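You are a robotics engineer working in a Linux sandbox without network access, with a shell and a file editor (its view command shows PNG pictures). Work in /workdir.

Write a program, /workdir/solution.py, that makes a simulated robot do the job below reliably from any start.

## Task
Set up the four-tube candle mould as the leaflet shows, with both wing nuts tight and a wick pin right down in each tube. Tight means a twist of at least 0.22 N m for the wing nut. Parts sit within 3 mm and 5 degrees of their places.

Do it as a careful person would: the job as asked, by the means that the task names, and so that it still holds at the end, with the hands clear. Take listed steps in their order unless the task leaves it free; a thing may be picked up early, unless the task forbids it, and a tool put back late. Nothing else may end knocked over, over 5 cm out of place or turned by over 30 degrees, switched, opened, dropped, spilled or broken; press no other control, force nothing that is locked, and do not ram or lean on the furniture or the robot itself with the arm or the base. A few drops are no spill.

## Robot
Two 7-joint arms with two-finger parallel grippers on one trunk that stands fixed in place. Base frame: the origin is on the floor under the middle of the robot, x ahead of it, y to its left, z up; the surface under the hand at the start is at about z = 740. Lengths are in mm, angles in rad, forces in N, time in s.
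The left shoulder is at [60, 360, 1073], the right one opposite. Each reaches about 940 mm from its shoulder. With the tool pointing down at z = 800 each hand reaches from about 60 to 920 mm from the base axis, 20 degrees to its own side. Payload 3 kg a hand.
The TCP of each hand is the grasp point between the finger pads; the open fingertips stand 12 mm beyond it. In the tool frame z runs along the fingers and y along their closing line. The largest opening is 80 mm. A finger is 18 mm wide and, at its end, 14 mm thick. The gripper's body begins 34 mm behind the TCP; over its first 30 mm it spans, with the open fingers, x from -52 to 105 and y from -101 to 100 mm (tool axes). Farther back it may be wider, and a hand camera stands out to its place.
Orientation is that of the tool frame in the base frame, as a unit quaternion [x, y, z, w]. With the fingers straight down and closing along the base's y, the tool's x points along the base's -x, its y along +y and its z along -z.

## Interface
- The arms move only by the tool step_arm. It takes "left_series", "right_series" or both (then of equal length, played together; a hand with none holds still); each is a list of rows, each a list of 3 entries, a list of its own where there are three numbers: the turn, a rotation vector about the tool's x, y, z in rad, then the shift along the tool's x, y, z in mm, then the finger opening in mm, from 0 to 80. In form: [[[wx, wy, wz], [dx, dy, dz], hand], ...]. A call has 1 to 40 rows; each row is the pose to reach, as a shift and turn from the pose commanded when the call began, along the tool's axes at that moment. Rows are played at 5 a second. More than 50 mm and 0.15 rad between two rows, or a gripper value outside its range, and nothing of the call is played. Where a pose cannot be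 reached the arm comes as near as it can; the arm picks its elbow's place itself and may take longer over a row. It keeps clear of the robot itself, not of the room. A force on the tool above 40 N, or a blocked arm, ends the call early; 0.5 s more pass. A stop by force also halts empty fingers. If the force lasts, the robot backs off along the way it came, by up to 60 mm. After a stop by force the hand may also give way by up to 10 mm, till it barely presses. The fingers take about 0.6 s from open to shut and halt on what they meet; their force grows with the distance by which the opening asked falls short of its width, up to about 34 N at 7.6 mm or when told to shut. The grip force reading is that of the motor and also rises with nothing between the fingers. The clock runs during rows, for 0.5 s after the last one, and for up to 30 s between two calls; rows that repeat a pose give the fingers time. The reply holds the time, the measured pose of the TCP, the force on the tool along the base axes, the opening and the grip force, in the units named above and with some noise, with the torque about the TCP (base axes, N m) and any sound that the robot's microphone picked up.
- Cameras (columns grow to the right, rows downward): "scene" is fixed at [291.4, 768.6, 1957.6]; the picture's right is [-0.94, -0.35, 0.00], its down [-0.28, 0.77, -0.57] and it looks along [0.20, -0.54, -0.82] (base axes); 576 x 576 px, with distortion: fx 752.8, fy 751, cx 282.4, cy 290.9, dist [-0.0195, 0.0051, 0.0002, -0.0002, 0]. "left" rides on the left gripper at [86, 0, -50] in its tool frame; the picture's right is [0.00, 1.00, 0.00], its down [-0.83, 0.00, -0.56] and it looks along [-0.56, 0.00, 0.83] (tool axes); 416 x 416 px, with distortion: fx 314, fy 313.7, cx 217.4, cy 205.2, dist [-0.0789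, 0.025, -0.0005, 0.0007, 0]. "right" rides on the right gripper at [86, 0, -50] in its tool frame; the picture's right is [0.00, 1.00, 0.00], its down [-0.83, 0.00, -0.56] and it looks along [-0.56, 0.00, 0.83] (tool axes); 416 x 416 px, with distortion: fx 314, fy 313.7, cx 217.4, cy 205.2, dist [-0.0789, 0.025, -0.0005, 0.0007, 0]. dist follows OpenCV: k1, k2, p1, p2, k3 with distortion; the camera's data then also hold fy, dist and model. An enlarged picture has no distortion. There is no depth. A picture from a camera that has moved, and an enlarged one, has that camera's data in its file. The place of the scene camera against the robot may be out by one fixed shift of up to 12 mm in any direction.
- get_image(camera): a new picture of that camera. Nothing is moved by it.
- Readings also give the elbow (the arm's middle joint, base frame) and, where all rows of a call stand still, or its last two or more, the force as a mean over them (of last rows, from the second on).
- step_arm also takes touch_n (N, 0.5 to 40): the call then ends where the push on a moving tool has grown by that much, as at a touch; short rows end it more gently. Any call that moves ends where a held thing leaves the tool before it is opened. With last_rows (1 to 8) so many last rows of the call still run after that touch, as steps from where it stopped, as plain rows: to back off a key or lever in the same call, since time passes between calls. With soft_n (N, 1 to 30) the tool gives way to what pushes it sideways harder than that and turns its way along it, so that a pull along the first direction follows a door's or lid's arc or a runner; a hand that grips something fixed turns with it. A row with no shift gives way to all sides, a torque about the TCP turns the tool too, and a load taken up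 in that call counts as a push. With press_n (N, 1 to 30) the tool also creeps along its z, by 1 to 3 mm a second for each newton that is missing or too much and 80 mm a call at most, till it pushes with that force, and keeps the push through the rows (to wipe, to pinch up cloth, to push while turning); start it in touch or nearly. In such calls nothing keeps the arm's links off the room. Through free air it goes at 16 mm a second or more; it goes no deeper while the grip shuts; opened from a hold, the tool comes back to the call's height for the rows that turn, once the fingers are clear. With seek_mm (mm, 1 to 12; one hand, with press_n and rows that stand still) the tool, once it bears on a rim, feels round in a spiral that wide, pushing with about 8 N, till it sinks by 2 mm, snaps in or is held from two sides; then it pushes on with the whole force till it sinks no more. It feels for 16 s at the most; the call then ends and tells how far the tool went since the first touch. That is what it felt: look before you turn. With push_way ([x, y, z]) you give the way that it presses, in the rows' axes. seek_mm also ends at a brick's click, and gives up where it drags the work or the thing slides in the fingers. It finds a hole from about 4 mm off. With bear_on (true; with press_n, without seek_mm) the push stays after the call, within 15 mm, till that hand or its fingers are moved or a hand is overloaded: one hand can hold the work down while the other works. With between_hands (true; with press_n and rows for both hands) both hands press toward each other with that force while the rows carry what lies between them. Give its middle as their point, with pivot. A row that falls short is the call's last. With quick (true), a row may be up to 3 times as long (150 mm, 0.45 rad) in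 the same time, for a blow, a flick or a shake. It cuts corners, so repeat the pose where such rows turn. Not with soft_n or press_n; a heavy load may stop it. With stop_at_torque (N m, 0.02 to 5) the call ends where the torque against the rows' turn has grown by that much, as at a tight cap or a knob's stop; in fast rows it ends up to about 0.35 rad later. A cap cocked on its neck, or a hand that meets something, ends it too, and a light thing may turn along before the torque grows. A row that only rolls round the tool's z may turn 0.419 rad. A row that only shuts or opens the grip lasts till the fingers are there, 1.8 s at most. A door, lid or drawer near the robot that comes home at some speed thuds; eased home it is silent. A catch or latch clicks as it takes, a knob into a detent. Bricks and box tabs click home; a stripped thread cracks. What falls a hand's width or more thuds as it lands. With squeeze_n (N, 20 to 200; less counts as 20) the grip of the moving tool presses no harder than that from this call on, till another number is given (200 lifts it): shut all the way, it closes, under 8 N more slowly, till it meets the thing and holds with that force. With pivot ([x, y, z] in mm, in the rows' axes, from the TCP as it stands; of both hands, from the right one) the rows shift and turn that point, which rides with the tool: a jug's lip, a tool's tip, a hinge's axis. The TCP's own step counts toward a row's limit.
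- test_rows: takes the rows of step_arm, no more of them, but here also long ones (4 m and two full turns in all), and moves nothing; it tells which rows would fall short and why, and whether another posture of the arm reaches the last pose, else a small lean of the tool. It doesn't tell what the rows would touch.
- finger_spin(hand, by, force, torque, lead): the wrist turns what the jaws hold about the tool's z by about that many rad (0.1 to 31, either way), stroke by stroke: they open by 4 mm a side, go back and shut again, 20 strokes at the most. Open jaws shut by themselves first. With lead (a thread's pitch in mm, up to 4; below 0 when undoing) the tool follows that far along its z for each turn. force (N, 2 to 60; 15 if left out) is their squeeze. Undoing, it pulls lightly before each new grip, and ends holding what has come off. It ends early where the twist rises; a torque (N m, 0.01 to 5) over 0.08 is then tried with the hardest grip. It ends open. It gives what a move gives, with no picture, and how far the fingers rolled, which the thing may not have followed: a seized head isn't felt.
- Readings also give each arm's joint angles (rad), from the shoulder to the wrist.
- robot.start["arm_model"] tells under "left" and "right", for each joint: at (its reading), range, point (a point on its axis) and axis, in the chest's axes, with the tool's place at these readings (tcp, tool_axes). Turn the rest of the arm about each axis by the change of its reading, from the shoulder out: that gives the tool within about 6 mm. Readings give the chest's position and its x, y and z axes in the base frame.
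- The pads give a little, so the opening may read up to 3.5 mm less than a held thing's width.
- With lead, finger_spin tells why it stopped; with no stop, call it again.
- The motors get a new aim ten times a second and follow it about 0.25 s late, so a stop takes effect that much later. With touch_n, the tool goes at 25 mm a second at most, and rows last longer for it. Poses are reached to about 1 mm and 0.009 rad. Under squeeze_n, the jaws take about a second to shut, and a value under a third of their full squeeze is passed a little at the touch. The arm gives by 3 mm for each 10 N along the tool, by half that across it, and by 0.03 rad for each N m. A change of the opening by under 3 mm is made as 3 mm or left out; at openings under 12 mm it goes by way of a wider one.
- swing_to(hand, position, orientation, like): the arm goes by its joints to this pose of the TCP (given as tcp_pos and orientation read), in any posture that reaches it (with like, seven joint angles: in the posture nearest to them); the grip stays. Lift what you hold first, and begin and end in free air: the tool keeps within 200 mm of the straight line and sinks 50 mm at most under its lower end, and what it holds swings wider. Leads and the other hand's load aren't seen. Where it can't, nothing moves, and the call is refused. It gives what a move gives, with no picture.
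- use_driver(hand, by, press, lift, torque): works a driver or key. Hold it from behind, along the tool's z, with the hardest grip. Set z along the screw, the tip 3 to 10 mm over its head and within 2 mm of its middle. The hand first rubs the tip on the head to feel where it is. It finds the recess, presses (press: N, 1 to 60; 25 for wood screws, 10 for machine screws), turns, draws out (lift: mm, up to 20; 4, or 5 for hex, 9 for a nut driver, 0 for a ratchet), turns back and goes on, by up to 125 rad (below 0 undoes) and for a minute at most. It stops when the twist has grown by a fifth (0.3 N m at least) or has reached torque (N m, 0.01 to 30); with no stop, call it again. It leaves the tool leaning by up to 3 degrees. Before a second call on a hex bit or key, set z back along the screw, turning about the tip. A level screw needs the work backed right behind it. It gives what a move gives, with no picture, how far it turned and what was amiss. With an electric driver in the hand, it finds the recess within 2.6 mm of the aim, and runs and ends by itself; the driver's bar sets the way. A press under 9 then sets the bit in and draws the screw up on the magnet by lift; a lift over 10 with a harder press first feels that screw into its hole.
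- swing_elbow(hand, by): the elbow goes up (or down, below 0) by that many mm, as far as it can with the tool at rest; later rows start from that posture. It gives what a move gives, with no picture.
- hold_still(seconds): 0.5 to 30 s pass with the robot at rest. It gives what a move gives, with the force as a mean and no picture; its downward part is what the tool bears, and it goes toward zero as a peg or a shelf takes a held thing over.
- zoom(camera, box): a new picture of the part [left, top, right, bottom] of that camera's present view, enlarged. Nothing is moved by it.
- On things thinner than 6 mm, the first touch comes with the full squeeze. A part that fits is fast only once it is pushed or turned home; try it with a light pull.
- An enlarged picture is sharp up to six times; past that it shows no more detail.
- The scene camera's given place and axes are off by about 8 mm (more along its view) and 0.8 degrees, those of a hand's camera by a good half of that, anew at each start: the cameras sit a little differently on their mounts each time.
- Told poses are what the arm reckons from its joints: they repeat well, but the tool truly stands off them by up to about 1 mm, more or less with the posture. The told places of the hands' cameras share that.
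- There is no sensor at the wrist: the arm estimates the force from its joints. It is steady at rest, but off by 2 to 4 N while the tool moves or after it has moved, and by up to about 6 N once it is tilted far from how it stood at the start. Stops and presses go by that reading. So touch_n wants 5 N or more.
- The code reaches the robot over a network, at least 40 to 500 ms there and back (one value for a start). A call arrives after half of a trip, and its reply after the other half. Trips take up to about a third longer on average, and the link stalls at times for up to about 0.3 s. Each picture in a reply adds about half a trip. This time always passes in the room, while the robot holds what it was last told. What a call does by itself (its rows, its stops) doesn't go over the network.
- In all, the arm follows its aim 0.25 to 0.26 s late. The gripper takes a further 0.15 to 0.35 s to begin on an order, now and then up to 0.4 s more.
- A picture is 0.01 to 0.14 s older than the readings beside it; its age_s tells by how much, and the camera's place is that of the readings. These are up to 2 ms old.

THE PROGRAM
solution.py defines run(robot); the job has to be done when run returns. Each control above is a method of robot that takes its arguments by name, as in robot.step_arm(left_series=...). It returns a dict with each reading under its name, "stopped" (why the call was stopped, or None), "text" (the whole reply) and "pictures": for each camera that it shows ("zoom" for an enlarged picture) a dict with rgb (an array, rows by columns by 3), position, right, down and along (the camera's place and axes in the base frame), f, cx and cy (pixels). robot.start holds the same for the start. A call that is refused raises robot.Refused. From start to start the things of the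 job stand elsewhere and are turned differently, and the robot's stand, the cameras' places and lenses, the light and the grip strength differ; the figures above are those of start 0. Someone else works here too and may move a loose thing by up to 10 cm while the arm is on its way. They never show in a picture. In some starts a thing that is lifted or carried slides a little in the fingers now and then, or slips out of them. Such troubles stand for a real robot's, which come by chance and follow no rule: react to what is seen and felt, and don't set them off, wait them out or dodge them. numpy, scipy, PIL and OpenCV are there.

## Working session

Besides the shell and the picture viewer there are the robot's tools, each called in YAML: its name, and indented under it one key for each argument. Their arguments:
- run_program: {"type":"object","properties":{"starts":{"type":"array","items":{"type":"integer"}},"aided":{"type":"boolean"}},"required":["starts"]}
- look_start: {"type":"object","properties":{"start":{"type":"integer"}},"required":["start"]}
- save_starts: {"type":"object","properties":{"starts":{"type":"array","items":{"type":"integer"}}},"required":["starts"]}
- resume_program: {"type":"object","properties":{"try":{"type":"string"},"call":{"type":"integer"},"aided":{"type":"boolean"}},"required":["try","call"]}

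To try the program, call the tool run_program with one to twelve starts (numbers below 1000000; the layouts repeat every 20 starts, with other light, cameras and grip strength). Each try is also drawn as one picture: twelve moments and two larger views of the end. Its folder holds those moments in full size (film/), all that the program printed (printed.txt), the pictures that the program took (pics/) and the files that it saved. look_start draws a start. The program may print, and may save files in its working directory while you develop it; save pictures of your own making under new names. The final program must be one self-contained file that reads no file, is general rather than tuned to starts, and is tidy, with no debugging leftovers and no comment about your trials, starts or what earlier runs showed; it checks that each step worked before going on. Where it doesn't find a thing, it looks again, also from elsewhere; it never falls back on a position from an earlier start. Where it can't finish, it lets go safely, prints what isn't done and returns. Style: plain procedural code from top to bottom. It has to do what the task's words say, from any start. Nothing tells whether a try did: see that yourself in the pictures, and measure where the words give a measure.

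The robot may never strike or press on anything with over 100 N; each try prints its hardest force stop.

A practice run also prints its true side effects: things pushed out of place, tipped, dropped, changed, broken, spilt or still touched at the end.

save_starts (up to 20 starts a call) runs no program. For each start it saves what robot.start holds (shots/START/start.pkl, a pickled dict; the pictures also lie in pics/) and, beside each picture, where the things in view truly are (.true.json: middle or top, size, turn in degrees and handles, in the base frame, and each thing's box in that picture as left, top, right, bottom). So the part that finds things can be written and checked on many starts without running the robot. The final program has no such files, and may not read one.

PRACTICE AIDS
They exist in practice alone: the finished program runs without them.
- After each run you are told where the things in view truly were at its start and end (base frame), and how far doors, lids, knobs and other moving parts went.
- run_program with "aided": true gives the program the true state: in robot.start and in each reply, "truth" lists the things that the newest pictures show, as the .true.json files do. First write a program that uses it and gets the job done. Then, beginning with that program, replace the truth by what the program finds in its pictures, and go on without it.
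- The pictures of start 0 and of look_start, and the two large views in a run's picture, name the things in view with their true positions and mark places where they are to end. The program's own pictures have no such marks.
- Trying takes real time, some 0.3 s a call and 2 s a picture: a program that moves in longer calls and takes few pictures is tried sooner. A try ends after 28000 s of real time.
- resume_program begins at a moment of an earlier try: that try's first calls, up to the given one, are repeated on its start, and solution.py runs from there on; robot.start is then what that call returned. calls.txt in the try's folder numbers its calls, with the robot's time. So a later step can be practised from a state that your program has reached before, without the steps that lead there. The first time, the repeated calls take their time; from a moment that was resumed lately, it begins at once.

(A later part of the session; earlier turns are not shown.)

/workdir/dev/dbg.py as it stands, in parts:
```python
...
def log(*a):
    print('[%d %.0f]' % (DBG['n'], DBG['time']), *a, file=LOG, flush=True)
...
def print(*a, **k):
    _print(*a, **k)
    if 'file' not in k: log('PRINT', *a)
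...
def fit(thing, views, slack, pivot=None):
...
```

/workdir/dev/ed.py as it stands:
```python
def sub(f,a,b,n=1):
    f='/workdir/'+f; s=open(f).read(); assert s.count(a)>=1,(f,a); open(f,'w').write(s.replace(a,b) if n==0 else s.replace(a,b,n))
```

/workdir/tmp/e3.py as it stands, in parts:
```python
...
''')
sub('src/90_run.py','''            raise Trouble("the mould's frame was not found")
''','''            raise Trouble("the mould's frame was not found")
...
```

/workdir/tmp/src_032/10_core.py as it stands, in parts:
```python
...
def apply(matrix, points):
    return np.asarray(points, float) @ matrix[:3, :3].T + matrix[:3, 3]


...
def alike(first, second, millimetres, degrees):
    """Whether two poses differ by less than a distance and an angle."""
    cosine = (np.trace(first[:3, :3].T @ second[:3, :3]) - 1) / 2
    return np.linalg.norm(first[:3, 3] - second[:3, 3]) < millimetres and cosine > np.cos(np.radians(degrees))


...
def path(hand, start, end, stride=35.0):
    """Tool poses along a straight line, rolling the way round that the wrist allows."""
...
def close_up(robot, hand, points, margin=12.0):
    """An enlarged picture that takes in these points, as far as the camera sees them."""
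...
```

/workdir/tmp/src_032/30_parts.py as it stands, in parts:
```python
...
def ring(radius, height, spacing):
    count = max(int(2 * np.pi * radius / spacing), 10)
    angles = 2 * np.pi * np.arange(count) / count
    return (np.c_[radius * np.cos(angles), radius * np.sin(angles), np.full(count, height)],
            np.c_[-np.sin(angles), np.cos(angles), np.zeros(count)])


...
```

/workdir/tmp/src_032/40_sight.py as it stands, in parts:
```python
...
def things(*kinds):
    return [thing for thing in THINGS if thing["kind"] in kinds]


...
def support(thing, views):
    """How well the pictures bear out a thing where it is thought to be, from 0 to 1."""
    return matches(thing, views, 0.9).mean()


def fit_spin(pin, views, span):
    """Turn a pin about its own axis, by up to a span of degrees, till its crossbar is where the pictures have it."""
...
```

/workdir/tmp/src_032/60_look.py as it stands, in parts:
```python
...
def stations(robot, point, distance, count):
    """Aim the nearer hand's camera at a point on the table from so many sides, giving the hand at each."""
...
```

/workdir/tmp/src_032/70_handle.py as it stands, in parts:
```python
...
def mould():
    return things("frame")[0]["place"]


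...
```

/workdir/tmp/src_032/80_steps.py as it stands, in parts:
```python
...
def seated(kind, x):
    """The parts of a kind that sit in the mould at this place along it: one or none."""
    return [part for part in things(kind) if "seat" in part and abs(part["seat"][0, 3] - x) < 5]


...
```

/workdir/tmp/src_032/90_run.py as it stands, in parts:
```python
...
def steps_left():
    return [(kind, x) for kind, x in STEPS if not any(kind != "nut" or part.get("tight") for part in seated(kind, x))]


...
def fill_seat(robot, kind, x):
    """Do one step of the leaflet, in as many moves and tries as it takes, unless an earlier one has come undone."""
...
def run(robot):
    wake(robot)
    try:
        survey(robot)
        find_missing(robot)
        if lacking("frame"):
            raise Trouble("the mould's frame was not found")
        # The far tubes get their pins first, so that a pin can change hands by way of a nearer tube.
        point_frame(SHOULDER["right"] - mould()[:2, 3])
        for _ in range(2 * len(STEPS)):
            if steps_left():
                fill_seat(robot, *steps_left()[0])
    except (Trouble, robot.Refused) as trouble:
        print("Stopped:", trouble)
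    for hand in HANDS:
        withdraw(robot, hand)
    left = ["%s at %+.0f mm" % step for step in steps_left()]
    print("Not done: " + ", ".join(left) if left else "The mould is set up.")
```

```bash
cd /workdir; for s in 141 142; do echo == $s; grep -B14 -A26 "does not sit right" runs/032_start$s/log.txt | grep -v swing_to | cut -c1-190; done
```

```text
== 141
[671 1383]   fit#168 pin held [-1.33 -0.07  0.83] [-0.09  1.05 -0.35] sup 0.68 at [ 582.43  105.81 1030.42]
[671 1383]   fit#169 pin held [-0.01 -0.08 -0.07] [ 0.04 -0.06  0.09] sup 0.68 at [ 582.5   105.84 1030.35]
[671 1383]   fit#170 pin held [-0.3  -0.06  0.19] [-0.09  0.19 -0.09] sup 0.69 at [ 582.66  105.94 1030.16]
[671 1383]   fit#171 frame  [-0.42  0.49  0.14] [ 0.    0.   -0.02] sup 0.86 at [602.68 120.41 740.14]
[673 1387]   fit#172 pin held [-0.61  0.11 -0.11] [0.08 0.19 0.02] sup 0.66 at [ 581.05  106.48 1011.6 ]
[673 1387]   fit#173 pin held [0. 0. 0.] [-0.  0.  0.] sup 0.66 at [ 581.05  106.48 1011.6 ]
[673 1387]   fit#174 pin held [-0.12  0.02  0.07] [0.02 0.1  0.03] sup 0.66 at [ 581.1   106.53 1011.53]
[673 1387]   fit#175 frame  [0.03 0.24 0.04] [ 0.  0. -0.] sup 0.87 at [602.72 120.65 740.04]
[674 1398] step_arm r {'touch_n': 7.0} pos [579.6 105.3 907.3] F [-0.1 -1.4  6. ] M [ 0.01  0.16 -0.03] open 11.6 | 
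[674 1398]   let go pin [581.71 106.63 874.75] F [-0.1 -1.4  6. ]
[677 1401]   fit#176 pin  [ 1.17  0.59 -2.8 ] [ 0.73 -1.02 14.43] sup 0.60 at [581.77 106.39 874.4 ]
[677 1401]   fit#177 pin  [0.22 0.8  0.33] [ 0.58 -0.17  0.32] sup 0.72 at [581.08 105.9  874.72]
[677 1401] PRINT Setback: the pin does not sit right
[678 1409] hold_still r {'seconds': 1.5} pos [579.5 105.  940.7] F [ 0.3  1.  -2.2] M [-0.06 -0.05 -0.11] open 21.4 | 
[678 1409] TAKE pin left cost 5.6 lean 1 yaw 51  open 27 [583.07 108.33 905.76] to seat
[687 1423]   fit#178 pin  [0.77 0.19 0.57] [-0.44  0.32  0.07] sup 0.75 at [581.98 106.27 875.3 ]
[687 1423]   fit#179 pin  [-0.01  0.16  0.25] [-0.11 -0.    0.03] sup 0.74 at [581.89 106.14 875.55]
[688 1430] step_arm l {'touch_n': 8.0} pos [584.  109.1 905.6] F [-2.  -0.9 -0.4] M [ 0.04 -0.07  0.01] open 26.7 | 
[690 1434]   width 11.9
[694 1438]   fit#180 pin held [-0.58 -0.08  0.  ] [0.33 0.56 0.42] sup 0.70 at [ 580.67  105.91 1031.26]
[694 1438]   fit#181 pin held [ 0.01 -0.    0.  ] [-0.    0.02 -0.07] sup 0.70 at [ 580.67  105.91 1031.26]
[694 1438]   fit#182 pin held [-0.1   0.01  0.09] [0.02 0.06 0.01] sup 0.70 at [ 580.73  105.95 1031.18]
[694 1438]   fit#183 frame  [ 1.57  0.06 -0.02] [ 0.    0.   -0.02] sup 0.87 at [604.29 120.7  739.98]
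[696 1442]   fit#184 pin held [-0.16 -0.2   0.29] [-0.15  0.46  0.1 ] sup 0.68 at [ 582.39  106.94 1010.67]
[696 1442]   fit#185 pin held [-0.  0.  0.] [ 0. -0.  0.] sup 0.68 at [ 582.39  106.94 1010.67]
[696 1442]   fit#186 pin held [0. 0. 0.] [-0. -0.  0.] sup 0.68 at [ 582.39  106.94 1010.67]
[696 1442]   fit#187 frame  [-0.13 -0.03 -0.03] [ 0.  0. -0.] sup 0.86 at [604.16 120.67 739.97]
[697 1453] step_arm l {'touch_n': 7.0} pos [585.2 108.1 905.7] F [-3.   0.3 -0.3] M [-0.16 -0.33  0.09] open 11.9 | stopped in row 37 (left hand): touch
[697 1453]   let go pin [583.14 106.39 875.05] F [-3.   0.3 -0.3]
[700 1456]   fit#188 pin  [ 0.1  -0.57 -1.74] [-0.02 -0.01  0.42] sup 0.75 at [582.44 105.95 875.43]
[700 1456]   fit#189 pin  [ 0.   -0.05 -0.07] [ 0.03 -0.01  0.01] sup 0.75 at [582.48 105.98 875.37]
[700 1456] CHECKPOINT pin 78
[700 1456] TAKE pin right cost 0.7 lean 2 yaw 0  open 27 [ 549.93 -304.18  901.25] to seat
== 142
[662 1468]   fit#169 pin held [-1.23 -0.36  0.45] [-0.35  1.1   0.02] sup 0.67 at [ 449.52    1.44 1031.07]
[662 1468]   fit#170 pin held [-0.05 -0.07 -0.07] [ 0.06 -0.14  0.15] sup 0.67 at [ 449.58    1.39 1031.  ]
[662 1468]   fit#171 pin held [-0.17 -0.07  0.1 ] [-0.08  0.12 -0.05] sup 0.68 at [ 449.68    1.35 1030.89]
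[662 1468]   fit#172 frame  [ 0.07 -0.07  0.29] [0. 0. 0.] sup 0.82 at [475.12  -1.34 740.29]
[664 1472]   fit#173 pin held [ 0.15  0.12 -0.05] [-0.04 -0.08 -0.12] sup 0.66 at [ 449.38    1.02 1012.08]
[664 1472]   fit#174 pin held [ 0. -0. -0.] [ 0.01 -0.    0.01] sup 0.66 at [ 449.38    1.02 1012.08]
[664 1472]   fit#175 pin held [ 0. -0.  0.] [ 0. -0.  0.] sup 0.66 at [ 449.38    1.02 1012.08]
[664 1472]   fit#176 frame  [0.08 0.01 0.04] [ 0.  0. -0.] sup 0.86 at [475.2   -1.34 740.04]
[665 1483] step_arm r {'touch_n': 7.0} pos [447.9   2.5 910. ] F [0.2 0.7 1.2] M [0.12 0.08 0.02] open 11.9 | stopped in row 38 (right hand): touch
[665 1483]   let go pin [449.21   1.83 877.28] F [0.2 0.7 1.2]
[668 1486]   fit#177 pin  [ 0.2   0.08 -0.9 ] [-0.18 -0.03  8.3 ] sup 0.70 at [449.54   1.58 876.34]
[668 1486]   fit#178 pin  [ 0.    0.   -0.01] [ 0.02 -0.01  0.03] sup 0.70 at [449.54   1.58 876.33]
[668 1486] PRINT Setback: the pin does not sit right
[669 1493] hold_still r {'seconds': 1.5} pos [448.    2.7 945.8] F [-0.4  0.8  0. ] M [0.08 0.05 0.04] open 20.9 | 
[669 1493] TAKE pin left cost 1.2 lean 0 yaw 2  open 27 [449.53   1.67 907.33] to seat
[677 1507]   fit#179 pin  [-0.57  0.98 -0.46] [ 0.02 -0.07 -0.12] sup 0.77 at [448.94   2.55 875.87]
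[677 1507]   fit#180 pin  [ 0.   -0.16 -0.22] [ 0.07 -0.   -0.01] sup 0.77 at [449.1    2.56 875.65]
[678 1515] step_arm l {'touch_n': 8.0} pos [449.   3. 908.] F [ 0.2 -1.6  0.9] M [0.08 0.23 0.13] open 27.1 | 
[680 1519]   width 12.1
[684 1524]   fit#181 pin held [-0.98  0.28  1.12] [ 0.06  1.17 -0.48] sup 0.66 at [ 449.96    2.06 1030.01]
[684 1524]   fit#182 pin held [ 0.02 -0.06 -0.05] [0.06 0.01 0.05] sup 0.66 at [ 450.02    2.07 1029.96]
[684 1524]   fit#183 pin held [-0.3   0.01  0.11] [ 0.02  0.36 -0.05] sup 0.67 at [ 450.12    2.07 1029.85]
[684 1524]   fit#184 frame  [-0.64  0.72  0.34] [ 0.    0.   -0.01] sup 0.84 at [474.55  -0.62 740.34]
[686 1528]   fit#185 pin held [-0.32 -0.13 -0.14] [0.08 0.02 0.09] sup 0.68 at [ 448.58    1.83 1011.93]
[686 1528]   fit#186 pin held [-0.01  0.01  0.  ] [-0.01  0.01 -0.  ] sup 0.68 at [ 448.58    1.82 1011.93]
[686 1528]   fit#187 pin held [-0. -0. -0.] [0. 0. 0.] sup 0.68 at [ 448.58    1.82 1011.93]
[686 1528]   fit#188 frame  [ 0.23  0.01 -0.01] [ 0.  0. -0.] sup 0.83 at [474.79  -0.61 739.99]
[687 1539] step_arm l {'touch_n': 7.0} pos [447.7   2.5 908.1] F [-0.3 -0.3  6. ] M [0.09 0.22 0.22] open 12.1 | 
[687 1539]   let go pin [449.3    2.66 875.33] F [-0.3 -0.3  6. ]
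[690 1542]   fit#189 pin  [-0.23  0.33 -2.38] [-0.19 -0.46 -0.18] sup 0.77 at [448.5    2.61 874.81]
[690 1542]   fit#190 pin  [0.   0.02 0.02] [-0.01 -0.01 -0.  ] sup 0.77 at [448.48   2.61 874.83]
[690 1542] CHECKPOINT pin 78
[690 1542] TAKE pin right cost 1.6 lean 1 yaw -10  open 27 [ 392.84 -395.07  902.63] to seat
```

```bash
cd /workdir; export OMP_NUM_THREADS=1 OPENBLAS_NUM_THREADS=1; cat dev/dbg.py; grep -n "pin" src/30_parts.py
```

```text
# ======== development only
import pickle, glob, os, time as _time, traceback
np.set_printoptions(precision=2, suppress=True, linewidth=200)
LOG = open('log.txt', 'w'); DBG = {'n': 0, 'time': 0, 'quiet': False, 'pic': 0, 'views': []}
def log(*a):
    print('[%d %.0f]' % (DBG['n'], DBG['time']), *a, file=LOG, flush=True)
_print = print
def print(*a, **k):
    _print(*a, **k)
    if 'file' not in k: log('PRINT', *a)
class Spy:
    def __init__(s, robot): s.r = robot; s.start = robot.start; s.Refused = robot.Refused
    def __getattr__(s, name):
        def call(**k):
            r = getattr(s.r, name)(**k); DBG['n'] += 1; DBG['time'] = r.get('time', DBG['time']); DBG['last'] = r
            opts = {a: b for a, b in k.items() if not a.endswith(('_series', '_way', 'position', 'like', 'orientation'))}
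            if name not in ('get_image', 'zoom') and (r.get('stopped') or opts or 'sound' in r['text'] or 'heard' in r['text']):
                h = k.get('hand') or ('left' if 'left_series' in k else 'right')
                extra = [l for l in r['text'].split('\n') if not l.startswith(('left_', 'right_', 'time', 'chest', 'left joints', 'right joints'))]
                log(name, h[0], opts, 'pos', np.array(r.get(h + '_tcp_pos')), 'F', np.array(r.get(h + '_wrist_force')), 'M', np.array(r.get(h + '_moment')), 'open', r.get(h + '_opening'), '|', ' '.join(extra).replace('the force on the tool changed by as much as was asked', 'touch').split('; the commanded pose now')[0][:200])
            return r
        return call
_fit = fit
def fit(thing, views, slack, pivot=None):
    before = thing['place']; _fit(thing, views, slack, pivot)
    if DBG['quiet']: return
    P = pose(skin_of(thing).mean(0)) if pivot is None else pivot
    d = np.linalg.inv(P) @ thing['place'] @ np.linalg.inv(before) @ P
    v = views[-1]; im = cv2.resize(v['rgb'], None, fx=1.5, fy=1.5, interpolation=cv2.INTER_CUBIC)
    for p in np.rint((outline_in(v, thing)[1] + .5) * 1.5 - .5).astype(int): im[max(p[1], 0):p[1] + 1, max(p[0], 0):p[0] + 1] = (255, 255, 0)
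    DBG['pic'] += 1; os.makedirs('fits', exist_ok=True); cv2.imwrite('fits/%03d.jpg' % DBG['pic'], im[..., ::-1])
    pickle.dump(dict(views=views, thing=[k for k, t in enumerate(THINGS) if t is thing], THINGS=THINGS, before=before, slack=slack, pivot=pivot, me=thing), open('fits/%03d.pkl' % DBG['pic'], 'wb'))
    log('  fit#%d' % DBG['pic'], thing['kind'], 'held' if any(ARM[h]['held'] is thing for h in HANDS) else '', d[:3, 3], np.degrees(Rotation.from_matrix(d[:3, :3]).as_rotvec()), 'sup %.2f' % support(thing, views), 'at', thing['place'][:3, 3])
_search = search
def search(chart, kind, count):
    DBG['quiet'] = True; r = _search(chart, kind, count); DBG['quiet'] = False
    log('search', kind, count, [(np.round(middle_of(t)).astype(int).tolist(), int(np.degrees(np.arccos(np.clip(t['place'][2, 2], -1, 1))))) for t in r]); return r
_take = take
def take(robot, plan):
    T = plan['tool']
    log('TAKE', plan['thing']['kind'], plan['hand'], 'cost %.1f lean %.0f yaw %.0f' % (plan['cost'], lean_of(T), tool_yaw(plan['hand'], T)), 'slanted' * plan['slanted'], 'open', plan['opening'], T[:3, 3], 'to seat' if plan['seat'] is not None else 'to rest %s tip %.0f' % (plan['goal'][:3, 3], np.degrees(np.arccos(plan['goal'][2, 2] * .99999))))
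    _take(robot, plan); log('  width', ARM[plan['hand']]['opening'])
def checkpoint(tag):
    pickle.dump(dict(ARM=ARM, WORLD=WORLD, THINGS=THINGS, time=DBG['time'], n=DBG['n'], tag=tag), open('state_%04d.pkl' % DBG['n'], 'wb')); log('CHECKPOINT', tag)
def restore(robot):
    if robot.start.get('time', 0) < 0.5: return False
    for f in sorted(glob.glob('/workdir/runs/*/state_*.pkl'), reverse=True):
        S = pickle.load(open(f, 'rb'))
        if abs(S['time'] - robot.start['time']) < 2 and all(np.linalg.norm(S['ARM'][h]['pose'][:3, 3] - robot.start[h + '_tcp_pos']) < 1 for h in HANDS):
            ARM.update(S['ARM']); WORLD.update(S['WORLD']); THINGS[:] = S['THINGS']; DBG.update(n=S['n'], time=S['time']); note(robot.start); log('RESTORED', f); return True
    raise RuntimeError('no state for time %s' % robot.start['time'])

_fill_seat = fill_seat
def fill_seat(robot, kind, x):
    checkpoint('%s %d' % (kind, x)); _fill_seat(robot, kind, x)
_fingers = fingers
def fingers(robot, hand, opening):
    _fingers(robot, hand, opening)
    if opening == 0 and not 11 < ARM[hand]['opening'] < 19: log('  shut', ARM[hand]['opening'])
_let_go = let_go
def let_go(robot, hand):
    log('  let go', ARM[hand]['held']['kind'], ARM[hand]['held']['place'][:3, 3], 'F', ARM[hand]['force']); _let_go(robot, hand)
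_roll_to, _stroke = roll_to, stroke
def roll_to(robot, hand, yaw, step, **o):
    m = _roll_to(robot, hand, yaw, step, **o)
    if ARM[hand]['opening'] < 30 and not o: log('     M %.2f' % m, 'yaw %.0f' % tool_yaw(hand, ARM[hand]['pose']), 'open', ARM[hand]['opening'], 'F', ARM[hand]['force'])
    return m
def stroke(robot, hand, nut, last, idle):
    y = tool_yaw(hand, ARM[hand]['pose']); m = _stroke(robot, hand, nut, last, idle)
    log('  STROKE %s from %.0f twist %.2f idle %.2f' % (hand, y, m - ARM[hand]['moment'][2], ARM[hand]['moment'][2]), 'nut', nut['place'][:3, 3], 'h %.1f' % height_over(nut, seat_of('nut', 0))); return m
_wake, _survey, _run = wake, survey, run
def run(robot):
    global wake, survey
    robot = Spy(robot); t0 = _time.time()
    if restore(robot): wake = survey = lambda robot: None
    try: _run(robot)
    except Exception: print(traceback.format_exc())
    checkpoint('end'); log('REAL %.0f s, cpu %.0f s' % (_time.time() - t0, _time.process_time()))

_go = go
def go(robot, hand, *targets, stride=30.0):
    try:
        _go(robot, hand, *targets, stride=stride)
        q = posture(hand, ARM[hand]['pose'])
        if q is None or np.abs(q - ARM[hand]['angles']).max() > 0.7: log('   posture', hand, ARM[hand]['pose'][:3, 3], ARM[hand]['angles'], q)
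    except Trouble:
        d = np.linalg.inv(targets[-1]) @ ARM[hand]['pose']
        log('GO FAILED', targets[-1][:3, 3], 'miss', d[:3, 3], np.degrees(Rotation.from_matrix(d[:3, :3]).as_rotvec()), ARM[hand]['angles'], DBG['last']['text'][-300:].replace('\n', ' ')); raise
_route = route
def route(hand, target):
    r = _route(hand, target)
    if r is None: log('NO ROUTE', hand, target[:3, 3]); pickle.dump(dict(ARM=ARM, WORLD=WORLD, THINGS=THINGS, hand=hand, target=target), open('noroute_%04d.pkl' % DBG['n'], 'wb'))
    return r

_make_room = make_room
def make_room(robot, kind):
    pickle.dump(dict(ARM=ARM, WORLD=WORLD, THINGS=THINGS, kind=kind, x=0), open('none_%04d.pkl' % DBG['n'], 'wb')); _make_room(robot, kind)
_plan_push = plan_push
def plan_push(part):
    r = _plan_push(part); log('PUSH', part['kind'], middle_of(part), r and (r[0], r[1][:3, 3], r[2][:3, 3], lean_of(r[1]))); return r
_study = study
def study(part, views):
    before = part['place']; DBG['quiet'] = True; r = _study(part, views); DBG['quiet'] = False
    keep = part['place']; fit(part, views, (0.01,) * 6); part['place'] = keep
    log('STUDY', part['kind'], middle_of(part), 'tilt %.0f worth %.2f' % (np.degrees(np.arccos(part['place'][2, 2] * .99999)), r)); return r
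_note = note; T0 = _time.time()
def note(reply):
    if _time.time() - T0 > 5000: raise RuntimeError('practice time is up')
    return _note(reply)
136:    "pin": shape([lathe([(0, 3.4), (6.5, 3.4), (6.5, 29), (5, 31.5), (0, 31.5)], "dark"), rod(1.5, -121.5, -3.5, "any"),
```

```bash
cd /workdir; export OMP_NUM_THREADS=1 OPENBLAS_NUM_THREADS=1; cat >> src/60_look.py <<'E'


def check_pins(robot):
    """Take any pin that has been turned or lifted by the work on its neighbours as not yet seated."""
    heads = np.concatenate([apply(pin["place"], ring(25, z, 10)[0]) for pin in things("pin") for z in (0, 32)])
    views = [close_up(robot, hand, heads) for hand in stations(robot, heads.mean(0), 420, 2)]
    for pin in things("pin") if views else []:
        fit(pin, views, (1.5, 1.5, 2, 0, 0, 0))
        fit_spin(pin, views, 90)
        if support(pin, views) < 0.3 or not alike(pin["place"], mould() @ pin["seat"], 5, 4.5):
            print("Setback: a pin no longer sits right")
            del pin["seat"]
E
python3 - <<'E'
import sys; sys.path.insert(0,'dev')
from ed import sub
sub('src/90_run.py','''                fill_seat(robot, *steps_left()[0])
''','''                fill_seat(robot, *steps_left()[0])
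                if not steps_left():
                    check_pins(robot)
''')
E
cat >> dev/dbg.py <<'E'
_check_pins = check_pins
def check_pins(robot):
    seats = [pin['seat'] for pin in things('pin')]; _check_pins(robot)
    for pin, seat in zip(things('pin'), seats):
        d = np.linalg.inv(mould() @ seat) @ pin['place']; log('PINCHECK', d[:3, 3], np.degrees(Rotation.from_matrix(d[:3, :3]).as_rotvec()))
E
grep -n "def ring" -A6 src/30_parts.py; awk 'length>120' src/*.py; dev/build.sh dbg; rm -rf tmp/src_033; cp -r src tmp/src_033
```

```text
60:def ring(radius, height, spacing):
61-    count = max(int(2 * np.pi * radius / spacing), 10)
62-    angles = 2 * np.pi * np.arange(count) / count
63-    return (np.c_[radius * np.cos(angles), radius * np.sin(angles), np.full(count, height)],
64-            np.c_[-np.sin(angles), np.cos(angles), np.zeros(count)])
65-
66-
2164 solution.py
```

run_program:
  starts: [144,145,147,148,150,154,156]

```text
start 144: the program ran to its end; ended at 1429 s after 651 calls; force stops 0; side effects: none; picture: runs/033_start144/film.png
truly, at the start (base frame, mm): mould frame middle [480.0, 19.0, 821.0], turned -40.0 degrees; tip former middle [333.0, 373.0, 759.0], turned -88.0 degrees; mould tube middle [486.0, 352.0, 799.0], turned -32.0 degrees; wick pin middle [396.0, -353.0, 826.0], turned -90.0 degrees; tip former middle [369.0, 294.0, 759.0], turned -17.0 degrees; mould tube middle [475.0, 292.0, 799.0], turned -88.0 degrees; wick pin middle [448.0, -354.0, 826.0], turned -90.0 degrees; tip former middle [394.0, 411.0, 759.0], turned 82.0 degrees; mould tube middle [546.0, 356.0, 799.0], turned -133.0 degrees; wick pin middle [498.0, -352.0, 826.0], turned -90.0 degrees; tip former middle [495.0, 419.0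, 759.0], turned 138.0 degrees; mould tube middle [545.0, 294.0, 799.0], turned -88.0 degrees; wick pin middle [552.0, -354.0, 826.0], turned -90.0 degrees; pouring trough middle [453.0, -207.0, 756.0], turned 0.0 degrees; spacer middle [503.0, -283.0, 752.0], turned -90.0 degrees; spacer middle [555.0, -271.0, 752.0], turned 38.0 degrees
truly, at the end (base frame, mm): mould frame middle [480.0, 20.0, 821.0], turned -40.0 degrees; tip former middle [460.0, 36.0, 761.0], turned -98.0 degrees; mould tube middle [500.0, 3.0, 819.0], turned -117.0 degrees; wick pin middle [419.0, 71.0, 832.0], turned -130.0 degrees; tip former middle [420.0, 70.0, 761.0], turned 4.0 degrees; mould tube middle [460.0, 36.0, 819.0], turned -84.0 degrees; wick pin middle [459.0, 37.0, 832.0], turned -130.0 degrees; tip former middle [540.0, -30.0, 761.0], turned -107.0 degrees; mould tube middle [420.0, 70.0, 819.0], turned -174.0 degrees; wick pin middle [500.0, 4.0, 832.0], turned -130.0 degrees; tip former middle [500.0, 3.0, 761.0], turned 37.0 degrees; mould tube middle [541.0, -31.0, 819.0], turned 127.0 degrees; wick pin middle [540.0, -30.0, 832.0], turned -130.0 degrees; pouring trough middle [480.0, 20.0, 881.0], turned -40.0 degrees; spacer middle [384.0, 100.0, 886.0], turned -54.0 degrees; spacer middle [576.0, -60.0, 886.0], turned 73.0 degrees
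Setback: the right hand did not get through (stopped in row 6 (right hand): the held thing left the tool; the commanded pose is now the measured one)
The mould is set up.

start 145: the program ran to its end; ended at 1466 s after 683 calls; force stops 0; side effects: none; picture: runs/033_start145/film.png
truly, at the start (base frame, mm): mould frame middle [516.0, 41.0, 821.0], turned -94.0 degrees; tip former middle [343.0, 375.0, 759.0], turned -90.0 degrees; mould tube middle [490.0, 347.0, 799.0], turned -55.0 degrees; wick pin middle [391.0, -354.0, 826.0], turned -92.0 degrees; tip former middle [323.0, 294.0, 759.0], turned -137.0 degrees; mould tube middle [483.0, 290.0, 799.0], turned -90.0 degrees; wick pin middle [443.0, -357.0, 826.0], turned -92.0 degrees; tip former middle [621.0, 267.0, 755.0], turned 88.0 degrees; mould tube middle [618.0, 376.0, 795.0], turned -7.0 degrees; wick pin middle [494.0, -357.0, 826.0], turned -92.0 degrees; tip former middle [424.0, 270.0, 759.0], turned 27.0 degrees; mould tube middle [553.0, 290.0, 799.0], turned -90.0 degrees; wick pin middle [547.0, -361.0, 826.0], turned -92.0 degrees; pouring trough middle [454.0, -210.0, 756.0], turned -2.0 degrees; spacer middle [470.0, -274.0, 752.0], turned 4.0 degrees; spacer middle [561.0, -268.0, 752.0], turned 75.0 degrees
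truly, at the end (base frame, mm): mould frame middle [516.0, 41.0, 821.0], turned -94.0 degrees; tip former middle [510.0, -37.0, 761.0], turned -47.0 degrees; mould tube middle [517.0, 67.0, 819.0], turned -164.0 degrees; wick pin middle [509.0, -38.0, 832.0], turned -5.0 degrees; tip former middle [517.0, 67.0, 761.0], turned 175.0 degrees; mould tube middle [513.0, 15.0, 819.0], turned -140.0 degrees; wick pin middle [513.0, 15.0, 832.0], turned -4.0 degrees; tip former middle [521.0, 119.0, 761.0], turned 99.0 degrees; mould tube middle [521.0, 119.0, 819.0], turned -72.0 degrees; wick pin middle [517.0, 67.0, 832.0], turned -3.0 degrees; tip former middle [513.0, 15.0, 761.0], turned 68.0 degrees; mould tube middle [510.0, -37.0, 819.0], turned -20.0 degrees; wick pin middle [520.0, 118.0, 832.0], turned -4.0 degrees; pouring trough middle [515.0, 41.0, 881.0], turned 86.0 degrees; spacer middle [506.0, -83.0, 886.0], turned 44.0 degrees; spacer middle [524.0, 166.0, 886.0], turned 146.0 degrees
Setback: the tube does not sit right
The mould is set up.

start 147: the program ran to its end; ended at 1391 s after 665 calls; force stops 0; side effects: none; picture: runs/033_start147/film.png
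truly, at the start (base frame, mm): mould frame middle [543.0, 75.0, 821.0], turned -100.0 degrees; tip former middle [393.0, 425.0, 759.0], turned -90.0 degrees; mould tube middle [541.0, 472.0, 799.0], turned 92.0 degrees; wick pin middle [445.0, -312.0, 826.0], turned -93.0 degrees; tip former middle [393.0, 340.0, 759.0], turned -90.0 degrees; mould tube middle [524.0, 316.0, 799.0], turned -160.0 degrees; wick pin middle [496.0, -315.0, 826.0], turned -93.0 degrees; tip former middle [511.0, 403.0, 759.0], turned -52.0 degrees; mould tube middle [668.0, 468.0, 795.0], turned -40.0 degrees; wick pin middle [547.0, -315.0, 826.0], turned -93.0 degrees; tip former middle [670.0, 376.0, 755.0], turned -83.0 degrees; mould tube middle [596.0, 368.0, 799.0], turned -29.0 degrees; wick pin middle [704.0, -251.0, 752.0], turned 75.0 degrees; pouring trough middle [508.0, -168.0, 756.0], turned -3.0 degrees; spacer middle [566.0, -224.0, 752.0], turned 44.0 degrees; spacer middle [617.0, -231.0, 752.0], turned 10.0 degrees
truly, at the end (base frame, mm): mould frame middle [543.0, 75.0, 821.0], turned -100.0 degrees; tip former middle [529.0, -2.0, 761.0], turned -71.0 degrees; mould tube middle [529.0, -3.0, 819.0], turned 128.0 degrees; wick pin middle [528.0, -2.0, 831.0], turned -9.0 degrees; tip former middle [538.0, 49.0, 761.0], turned -160.0 degrees; mould tube middle [538.0, 49.0, 819.0], turned 129.0 degrees; wick pin middle [538.0, 48.0, 831.0], turned -9.0 degrees; tip former middle [547.0, 101.0, 761.0], turned -47.0 degrees; mould tube middle [548.0, 101.0, 819.0], turned -126.0 degrees; wick pin middle [548.0, 101.0, 831.0], turned -10.0 degrees; tip former middle [557.0, 152.0, 761.0], turned -93.0 degrees; mould tube middle [557.0, 152.0, 819.0], turned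 -100.0 degrees; wick pin middle [557.0, 152.0, 831.0], turned -10.0 degrees; pouring trough middle [543.0, 75.0, 880.0], turned 80.0 degrees; spacer middle [565.0, 198.0, 885.0], turned 114.0 degrees; spacer middle [521.0, -48.0, 885.0], turned 74.0 degrees
The mould is set up.

start 148: the program ran to its end; ended at 3412 s after 1288 calls; force stops 0; side effects: none; picture: runs/033_start148/film.png
truly, at the start (base frame, mm): mould frame middle [485.0, 32.0, 821.0], turned -86.0 degrees; tip former middle [343.0, 375.0, 759.0], turned -90.0 degrees; mould tube middle [511.0, 396.0, 799.0], turned 67.0 degrees; wick pin middle [396.0, -353.0, 826.0], turned -90.0 degrees; tip former middle [349.0, 247.0, 759.0], turned -35.0 degrees; mould tube middle [483.0, 290.0, 799.0], turned -90.0 degrees; wick pin middle [448.0, -354.0, 826.0], turned -90.0 degrees; tip former middle [431.0, 422.0, 759.0], turned -98.0 degrees; mould tube middle [572.0, 420.0, 799.0], turned 135.0 degrees; wick pin middle [500.0, -354.0, 826.0], turned -90.0 degrees; tip former middle [428.0, 321.0, 759.0], turned -4.0 degrees; mould tube middle [626.0, 279.0, 795.0], turned -19.0 degrees; wick pin middle [679.0, -315.0, 744.0], turned 44.0 degrees; pouring trough middle [453.0, -207.0, 756.0], turned 0.0 degrees; spacer middle [503.0, -283.0, 752.0], turned -90.0 degrees; spacer middle [558.0, -283.0, 752.0], turned -90.0 degrees
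truly, at the end (base frame, mm): mould frame middle [485.0, 32.0, 821.0], turned -86.0 degrees; tip former middle [483.0, 58.0, 761.0], turned -131.0 degrees; mould tube middle [480.0, 110.0, 819.0], turned 11.0 degrees; wick pin middle [487.0, 6.0, 831.0], turned 16.0 degrees; tip former middle [490.0, -46.0, 761.0], turned 29.0 degrees; mould tube middle [487.0, 6.0, 819.0], turned -132.0 degrees; wick pin middle [483.0, 57.0, 831.0], turned 5.0 degrees; tip former middle [480.0, 110.0, 761.0], turned -151.0 degrees; mould tube middle [490.0, -47.0, 819.0], turned -161.0 degrees; wick pin middle [480.0, 110.0, 832.0], turned 4.0 degrees; tip former middle [487.0, 6.0, 761.0], turned 103.0 degrees; mould tube middle [483.0, 58.0, 819.0], turned -59.0 degrees; wick pin middle [487.0, 14.0, 848.0], turned 35.0 degrees; pouring trough middle [485.0, 32.0, 880.0], turned 94.0 degrees; spacer middle [493.0, -92.0, 885.0], turned 140.0 degrees; spacer middle [477.0, 157.0, 886.0], turned -87.0 degrees
Setback: the pin is no longer where it was seen
Setback: the pin did not find its way into the former
Setback: the pin does not sit right
Setback: the pin is no longer where it was seen
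Setback: no pin can be brought to its seat
Setback: no pin can be brought to its seat
Traceback (most recent call last):
  File "solution.py", line 2126, in run
    try: _run(robot)
         ~~~~^^^^^^^
  File "solution.py", line 2041, in run
    fill_seat(robot, *steps_left()[0])
    ~~~~~~~~~^^^^^^^^^^^^^^^^^^^^^^^^^
  File "solution.py", line 2105, in fill_seat
    checkpoint('%s %d' % (kind, x)); _fill_seat(robot, kind, x)
                                     ~~~~~~~~~~^^^^^^^^^^^^^^^^
  File "solution.py", line 1992, in fill_seat
    recover(robot, plan)
    ~~~~~~~^^^^^^^^^^^^^
  File "solution.py", line 1983, in recover
    find_missing(robot)
    ~~~~~~~~~~~~^^^^^^^
  File "solution.py", line 1372, in find_missing
    chart = table_map([picture(robot, hand) for hand in stations(robot, spot, 420, 4)], spot, (230, 230))
                                                        ~~~~~~~~^^^^^^^^^^^^^^^^^^^^^
  File "solution.py", line 1312, in stations
    travel(robot, hand, target, None if ARM[hand]["held"] else 80)
    ~~~~~~^^^^^^^^^^^^^^^^^^^^^^^^^^^^^^^^^^^^^^^^^^^^^^^^^^^^^^^^
  File "solution.py", line 1091, in travel
    swing(robot, hand, angles)
    ~~~~~^^^^^^^^^^^^^^^^^^^^^
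  File "solution.py", line 1068, in swing
    reply = note(robot.swing_to(hand=hand, position=tool[:3, 3].tolist(), like=angles.tolist(),
  File "solution.py", line 2158, in note
    if _time.time() - T0 > 5000: raise RuntimeError('practice time is up')
                                 ^^^^^^^^^^^^^^^^^^^^^^^^^^^^^^^^^^^^^^^^^
RuntimeError: practice time is up

start 150: the program ran to its end; ended at 1417 s after 659 calls; force stops 0; side effects: none; picture: runs/033_start150/film.png
truly, at the start (base frame, mm): mould frame middle [499.0, -13.0, 821.0], turned 28.0 degrees; tip former middle [343.0, 325.0, 759.0], turned -90.0 degrees; mould tube middle [483.0, 325.0, 799.0], turned -90.0 degrees; wick pin middle [389.0, -390.0, 826.0], turned -97.0 degrees; tip former middle [343.0, 240.0, 759.0], turned -90.0 degrees; mould tube middle [511.0, 257.0, 799.0], turned -95.0 degrees; wick pin middle [440.0, -397.0, 826.0], turned -97.0 degrees; tip former middle [405.0, 367.0, 759.0], turned -168.0 degrees; mould tube middle [556.0, 344.0, 799.0], turned 33.0 degrees; wick pin middle [490.0, -401.0, 826.0], turned -97.0 degrees; tip former middle [411.0, 240.0, 759.0], turned -90.0 degrees; mould tube middle [627.0, 246.0, 795.0], turned -33.0 degrees; wick pin middle [612.0, -378.0, 756.0], turned -163.0 degrees; pouring trough middle [464.0, -252.0, 756.0], turned -7.0 degrees; spacer middle [500.0, -307.0, 752.0], turned 89.0 degrees; spacer middle [558.0, -341.0, 752.0], turned -97.0 degrees
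truly, at the end (base frame, mm): mould frame middle [499.0, -14.0, 821.0], turned 28.0 degrees; tip former middle [476.0, -26.0, 761.0], turned -92.0 degrees; mould tube middle [476.0, -27.0, 819.0], turned -92.0 degrees; wick pin middle [430.0, -52.0, 832.0], turned -62.0 degrees; tip former middle [430.0, -51.0, 761.0], turned -76.0 degrees; mould tube middle [430.0, -52.0, 819.0], turned -81.0 degrees; wick pin middle [476.0, -26.0, 832.0], turned -62.0 degrees; tip former middle [521.0, -2.0, 761.0], turned 177.0 degrees; mould tube middle [568.0, 24.0, 819.0], turned -88.0 degrees; wick pin middle [522.0, -2.0, 832.0], turned -61.0 degrees; tip former middle [568.0, 24.0, 761.0], turned 119.0 degrees; mould tube middle [521.0, -2.0, 819.0], turned -18.0 degrees; wick pin middle [567.0, 23.0, 832.0], turned 118.0 degrees; pouring trough middle [499.0, -14.0, 880.0], turned 28.0 degrees; spacer middle [609.0, 46.0, 886.0], turned 90.0 degrees; spacer middle [389.0, -73.0, 886.0], turned -135.0 degrees
The mould is set up.

start 154: the program ran to its end; ended at 1736 s after 690 calls; force stops 0; side effects: none; picture: runs/033_start154/film.png
truly, at the start (base frame, mm): mould frame middle [483.0, 97.0, 821.0], turned -81.0 degrees; tip former middle [343.0, 425.0, 759.0], turned -90.0 degrees; mould tube middle [506.0, 457.0, 799.0], turned -60.0 degrees; wick pin middle [396.0, -303.0, 826.0], turned -90.0 degrees; tip former middle [323.0, 293.0, 759.0], turned 155.0 degrees; mould tube middle [535.0, 316.0, 799.0], turned 75.0 degrees; wick pin middle [448.0, -304.0, 826.0], turned -90.0 degrees; tip former middle [413.0, 480.0, 759.0], turned -121.0 degrees; mould tube middle [575.0, 480.0, 799.0], turned -119.0 degrees; wick pin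 middle [498.0, -302.0, 826.0], turned -90.0 degrees; tip former middle [411.0, 340.0, 759.0], turned -90.0 degrees; mould tube middle [624.0, 368.0, 795.0], turned -68.0 degrees; wick pin middle [652.0, -304.0, 744.0], turned 10.0 degrees; pouring trough middle [453.0, -157.0, 756.0], turned 0.0 degrees; spacer middle [483.0, -249.0, 752.0], turned 67.0 degrees; spacer middle [558.0, -233.0, 752.0], turned -90.0 degrees
truly, at the end (base frame, mm): mould frame middle [483.0, 98.0, 821.0], turned -81.0 degrees; tip former middle [479.0, 123.0, 761.0], turned -142.0 degrees; mould tube middle [480.0, 123.0, 819.0], turned -128.0 degrees; wick pin middle [495.0, 20.0, 831.0], turned 9.0 degrees; tip former middle [487.0, 72.0, 761.0], turned 117.0 degrees; mould tube middle [487.0, 73.0, 819.0], turned 24.0 degrees; wick pin middle [487.0, 72.0, 831.0], turned 9.0 degrees; tip former middle [471.0, 175.0, 761.0], turned -171.0 degrees; mould tube middle [495.0, 20.0, 819.0], turned -64.0 degrees; wick pin middle [479.0, 123.0, 831.0], turned 8.0 degrees; tip former middle [495.0, 20.0, 761.0], turned -22.0 degrees; mould tube middle [471.0, 175.0, 819.0], turned -119.0 degrees; wick pin middle [471.0, 176.0, 831.0], turned 9.0 degrees; pouring trough middle [483.0, 98.0, 880.0], turned 99.0 degrees; spacer middle [502.0, -25.0, 885.0], turned 167.0 degrees; spacer middle [464.0, 222.0, 885.0], turned -66.0 degrees
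The mould is set up.

start 156: the program ran to its end; ended at 1387 s after 685 calls; force stops 0; side effects: none; picture: runs/033_start156/film.png
truly, at the start (base frame, mm): mould frame middle [480.0, -83.0, 821.0], turned -2.0 degrees; tip former middle [393.0, 375.0, 759.0], turned -90.0 degrees; mould tube middle [524.0, 348.0, 799.0], turned 75.0 degrees; wick pin middle [446.0, -353.0, 826.0], turned -90.0 degrees; tip former middle [467.0, 243.0, 759.0], turned 30.0 degrees; mould tube middle [533.0, 290.0, 799.0], turned -90.0 degrees; wick pin middle [498.0, -354.0, 826.0], turned -90.0 degrees; tip former middle [672.0, 377.0, 755.0], turned -89.0 degrees; mould tube middle [626.0, 435.0, 799.0], turned 145.0 degrees; wick pin middle [550.0, -353.0, 826.0], turned -90.0 degrees; tip former middle [465.0, 317.0, 759.0], turned 22.0 degrees; mould tube middle [678.0, 298.0, 795.0], turned 56.0 degrees; wick pin middle [602.0, -354.0, 826.0], turned -90.0 degrees; pouring trough middle [503.0, -207.0, 756.0], turned 0.0 degrees; spacer middle [553.0, -283.0, 752.0], turned -90.0 degrees; spacer middle [608.0, -283.0, 752.0], turned -90.0 degrees
truly, at the end (base frame, mm): mould frame middle [480.0, -84.0, 821.0], turned -2.0 degrees; tip former middle [403.0, -82.0, 761.0], turned -128.0 degrees; mould tube middle [454.0, -83.0, 819.0], turned 45.0 degrees; wick pin middle [454.0, -83.0, 831.0], turned 88.0 degrees; tip former middle [558.0, -86.0, 761.0], turned -17.0 degrees; mould tube middle [506.0, -85.0, 819.0], turned -77.0 degrees; wick pin middle [506.0, -85.0, 831.0], turned -92.0 degrees; tip former middle [506.0, -85.0, 761.0], turned -31.0 degrees; mould tube middle [403.0, -82.0, 819.0], turned 98.0 degrees; wick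 pin middle [402.0, -82.0, 832.0], turned 88.0 degrees; tip former middle [454.0, -83.0, 761.0], turned -115.0 degrees; mould tube middle [559.0, -86.0, 819.0], turned -96.0 degrees; wick pin middle [558.0, -86.0, 831.0], turned -92.0 degrees; pouring trough middle [480.0, -84.0, 880.0], turned 178.0 degrees; spacer middle [355.0, -80.0, 886.0], turned 148.0 degrees; spacer middle [605.0, -88.0, 885.0], turned -3.0 degrees
Setback: the right hand did not get through (stopped in row 6 (right hand): the held thing left the tool; the commanded pose is now the measured one)
Setback: the right hand did not get through (stopped in row 4 (right hand): the held thing left the tool; the commanded pose is now the measured one)
The mould is set up.
```

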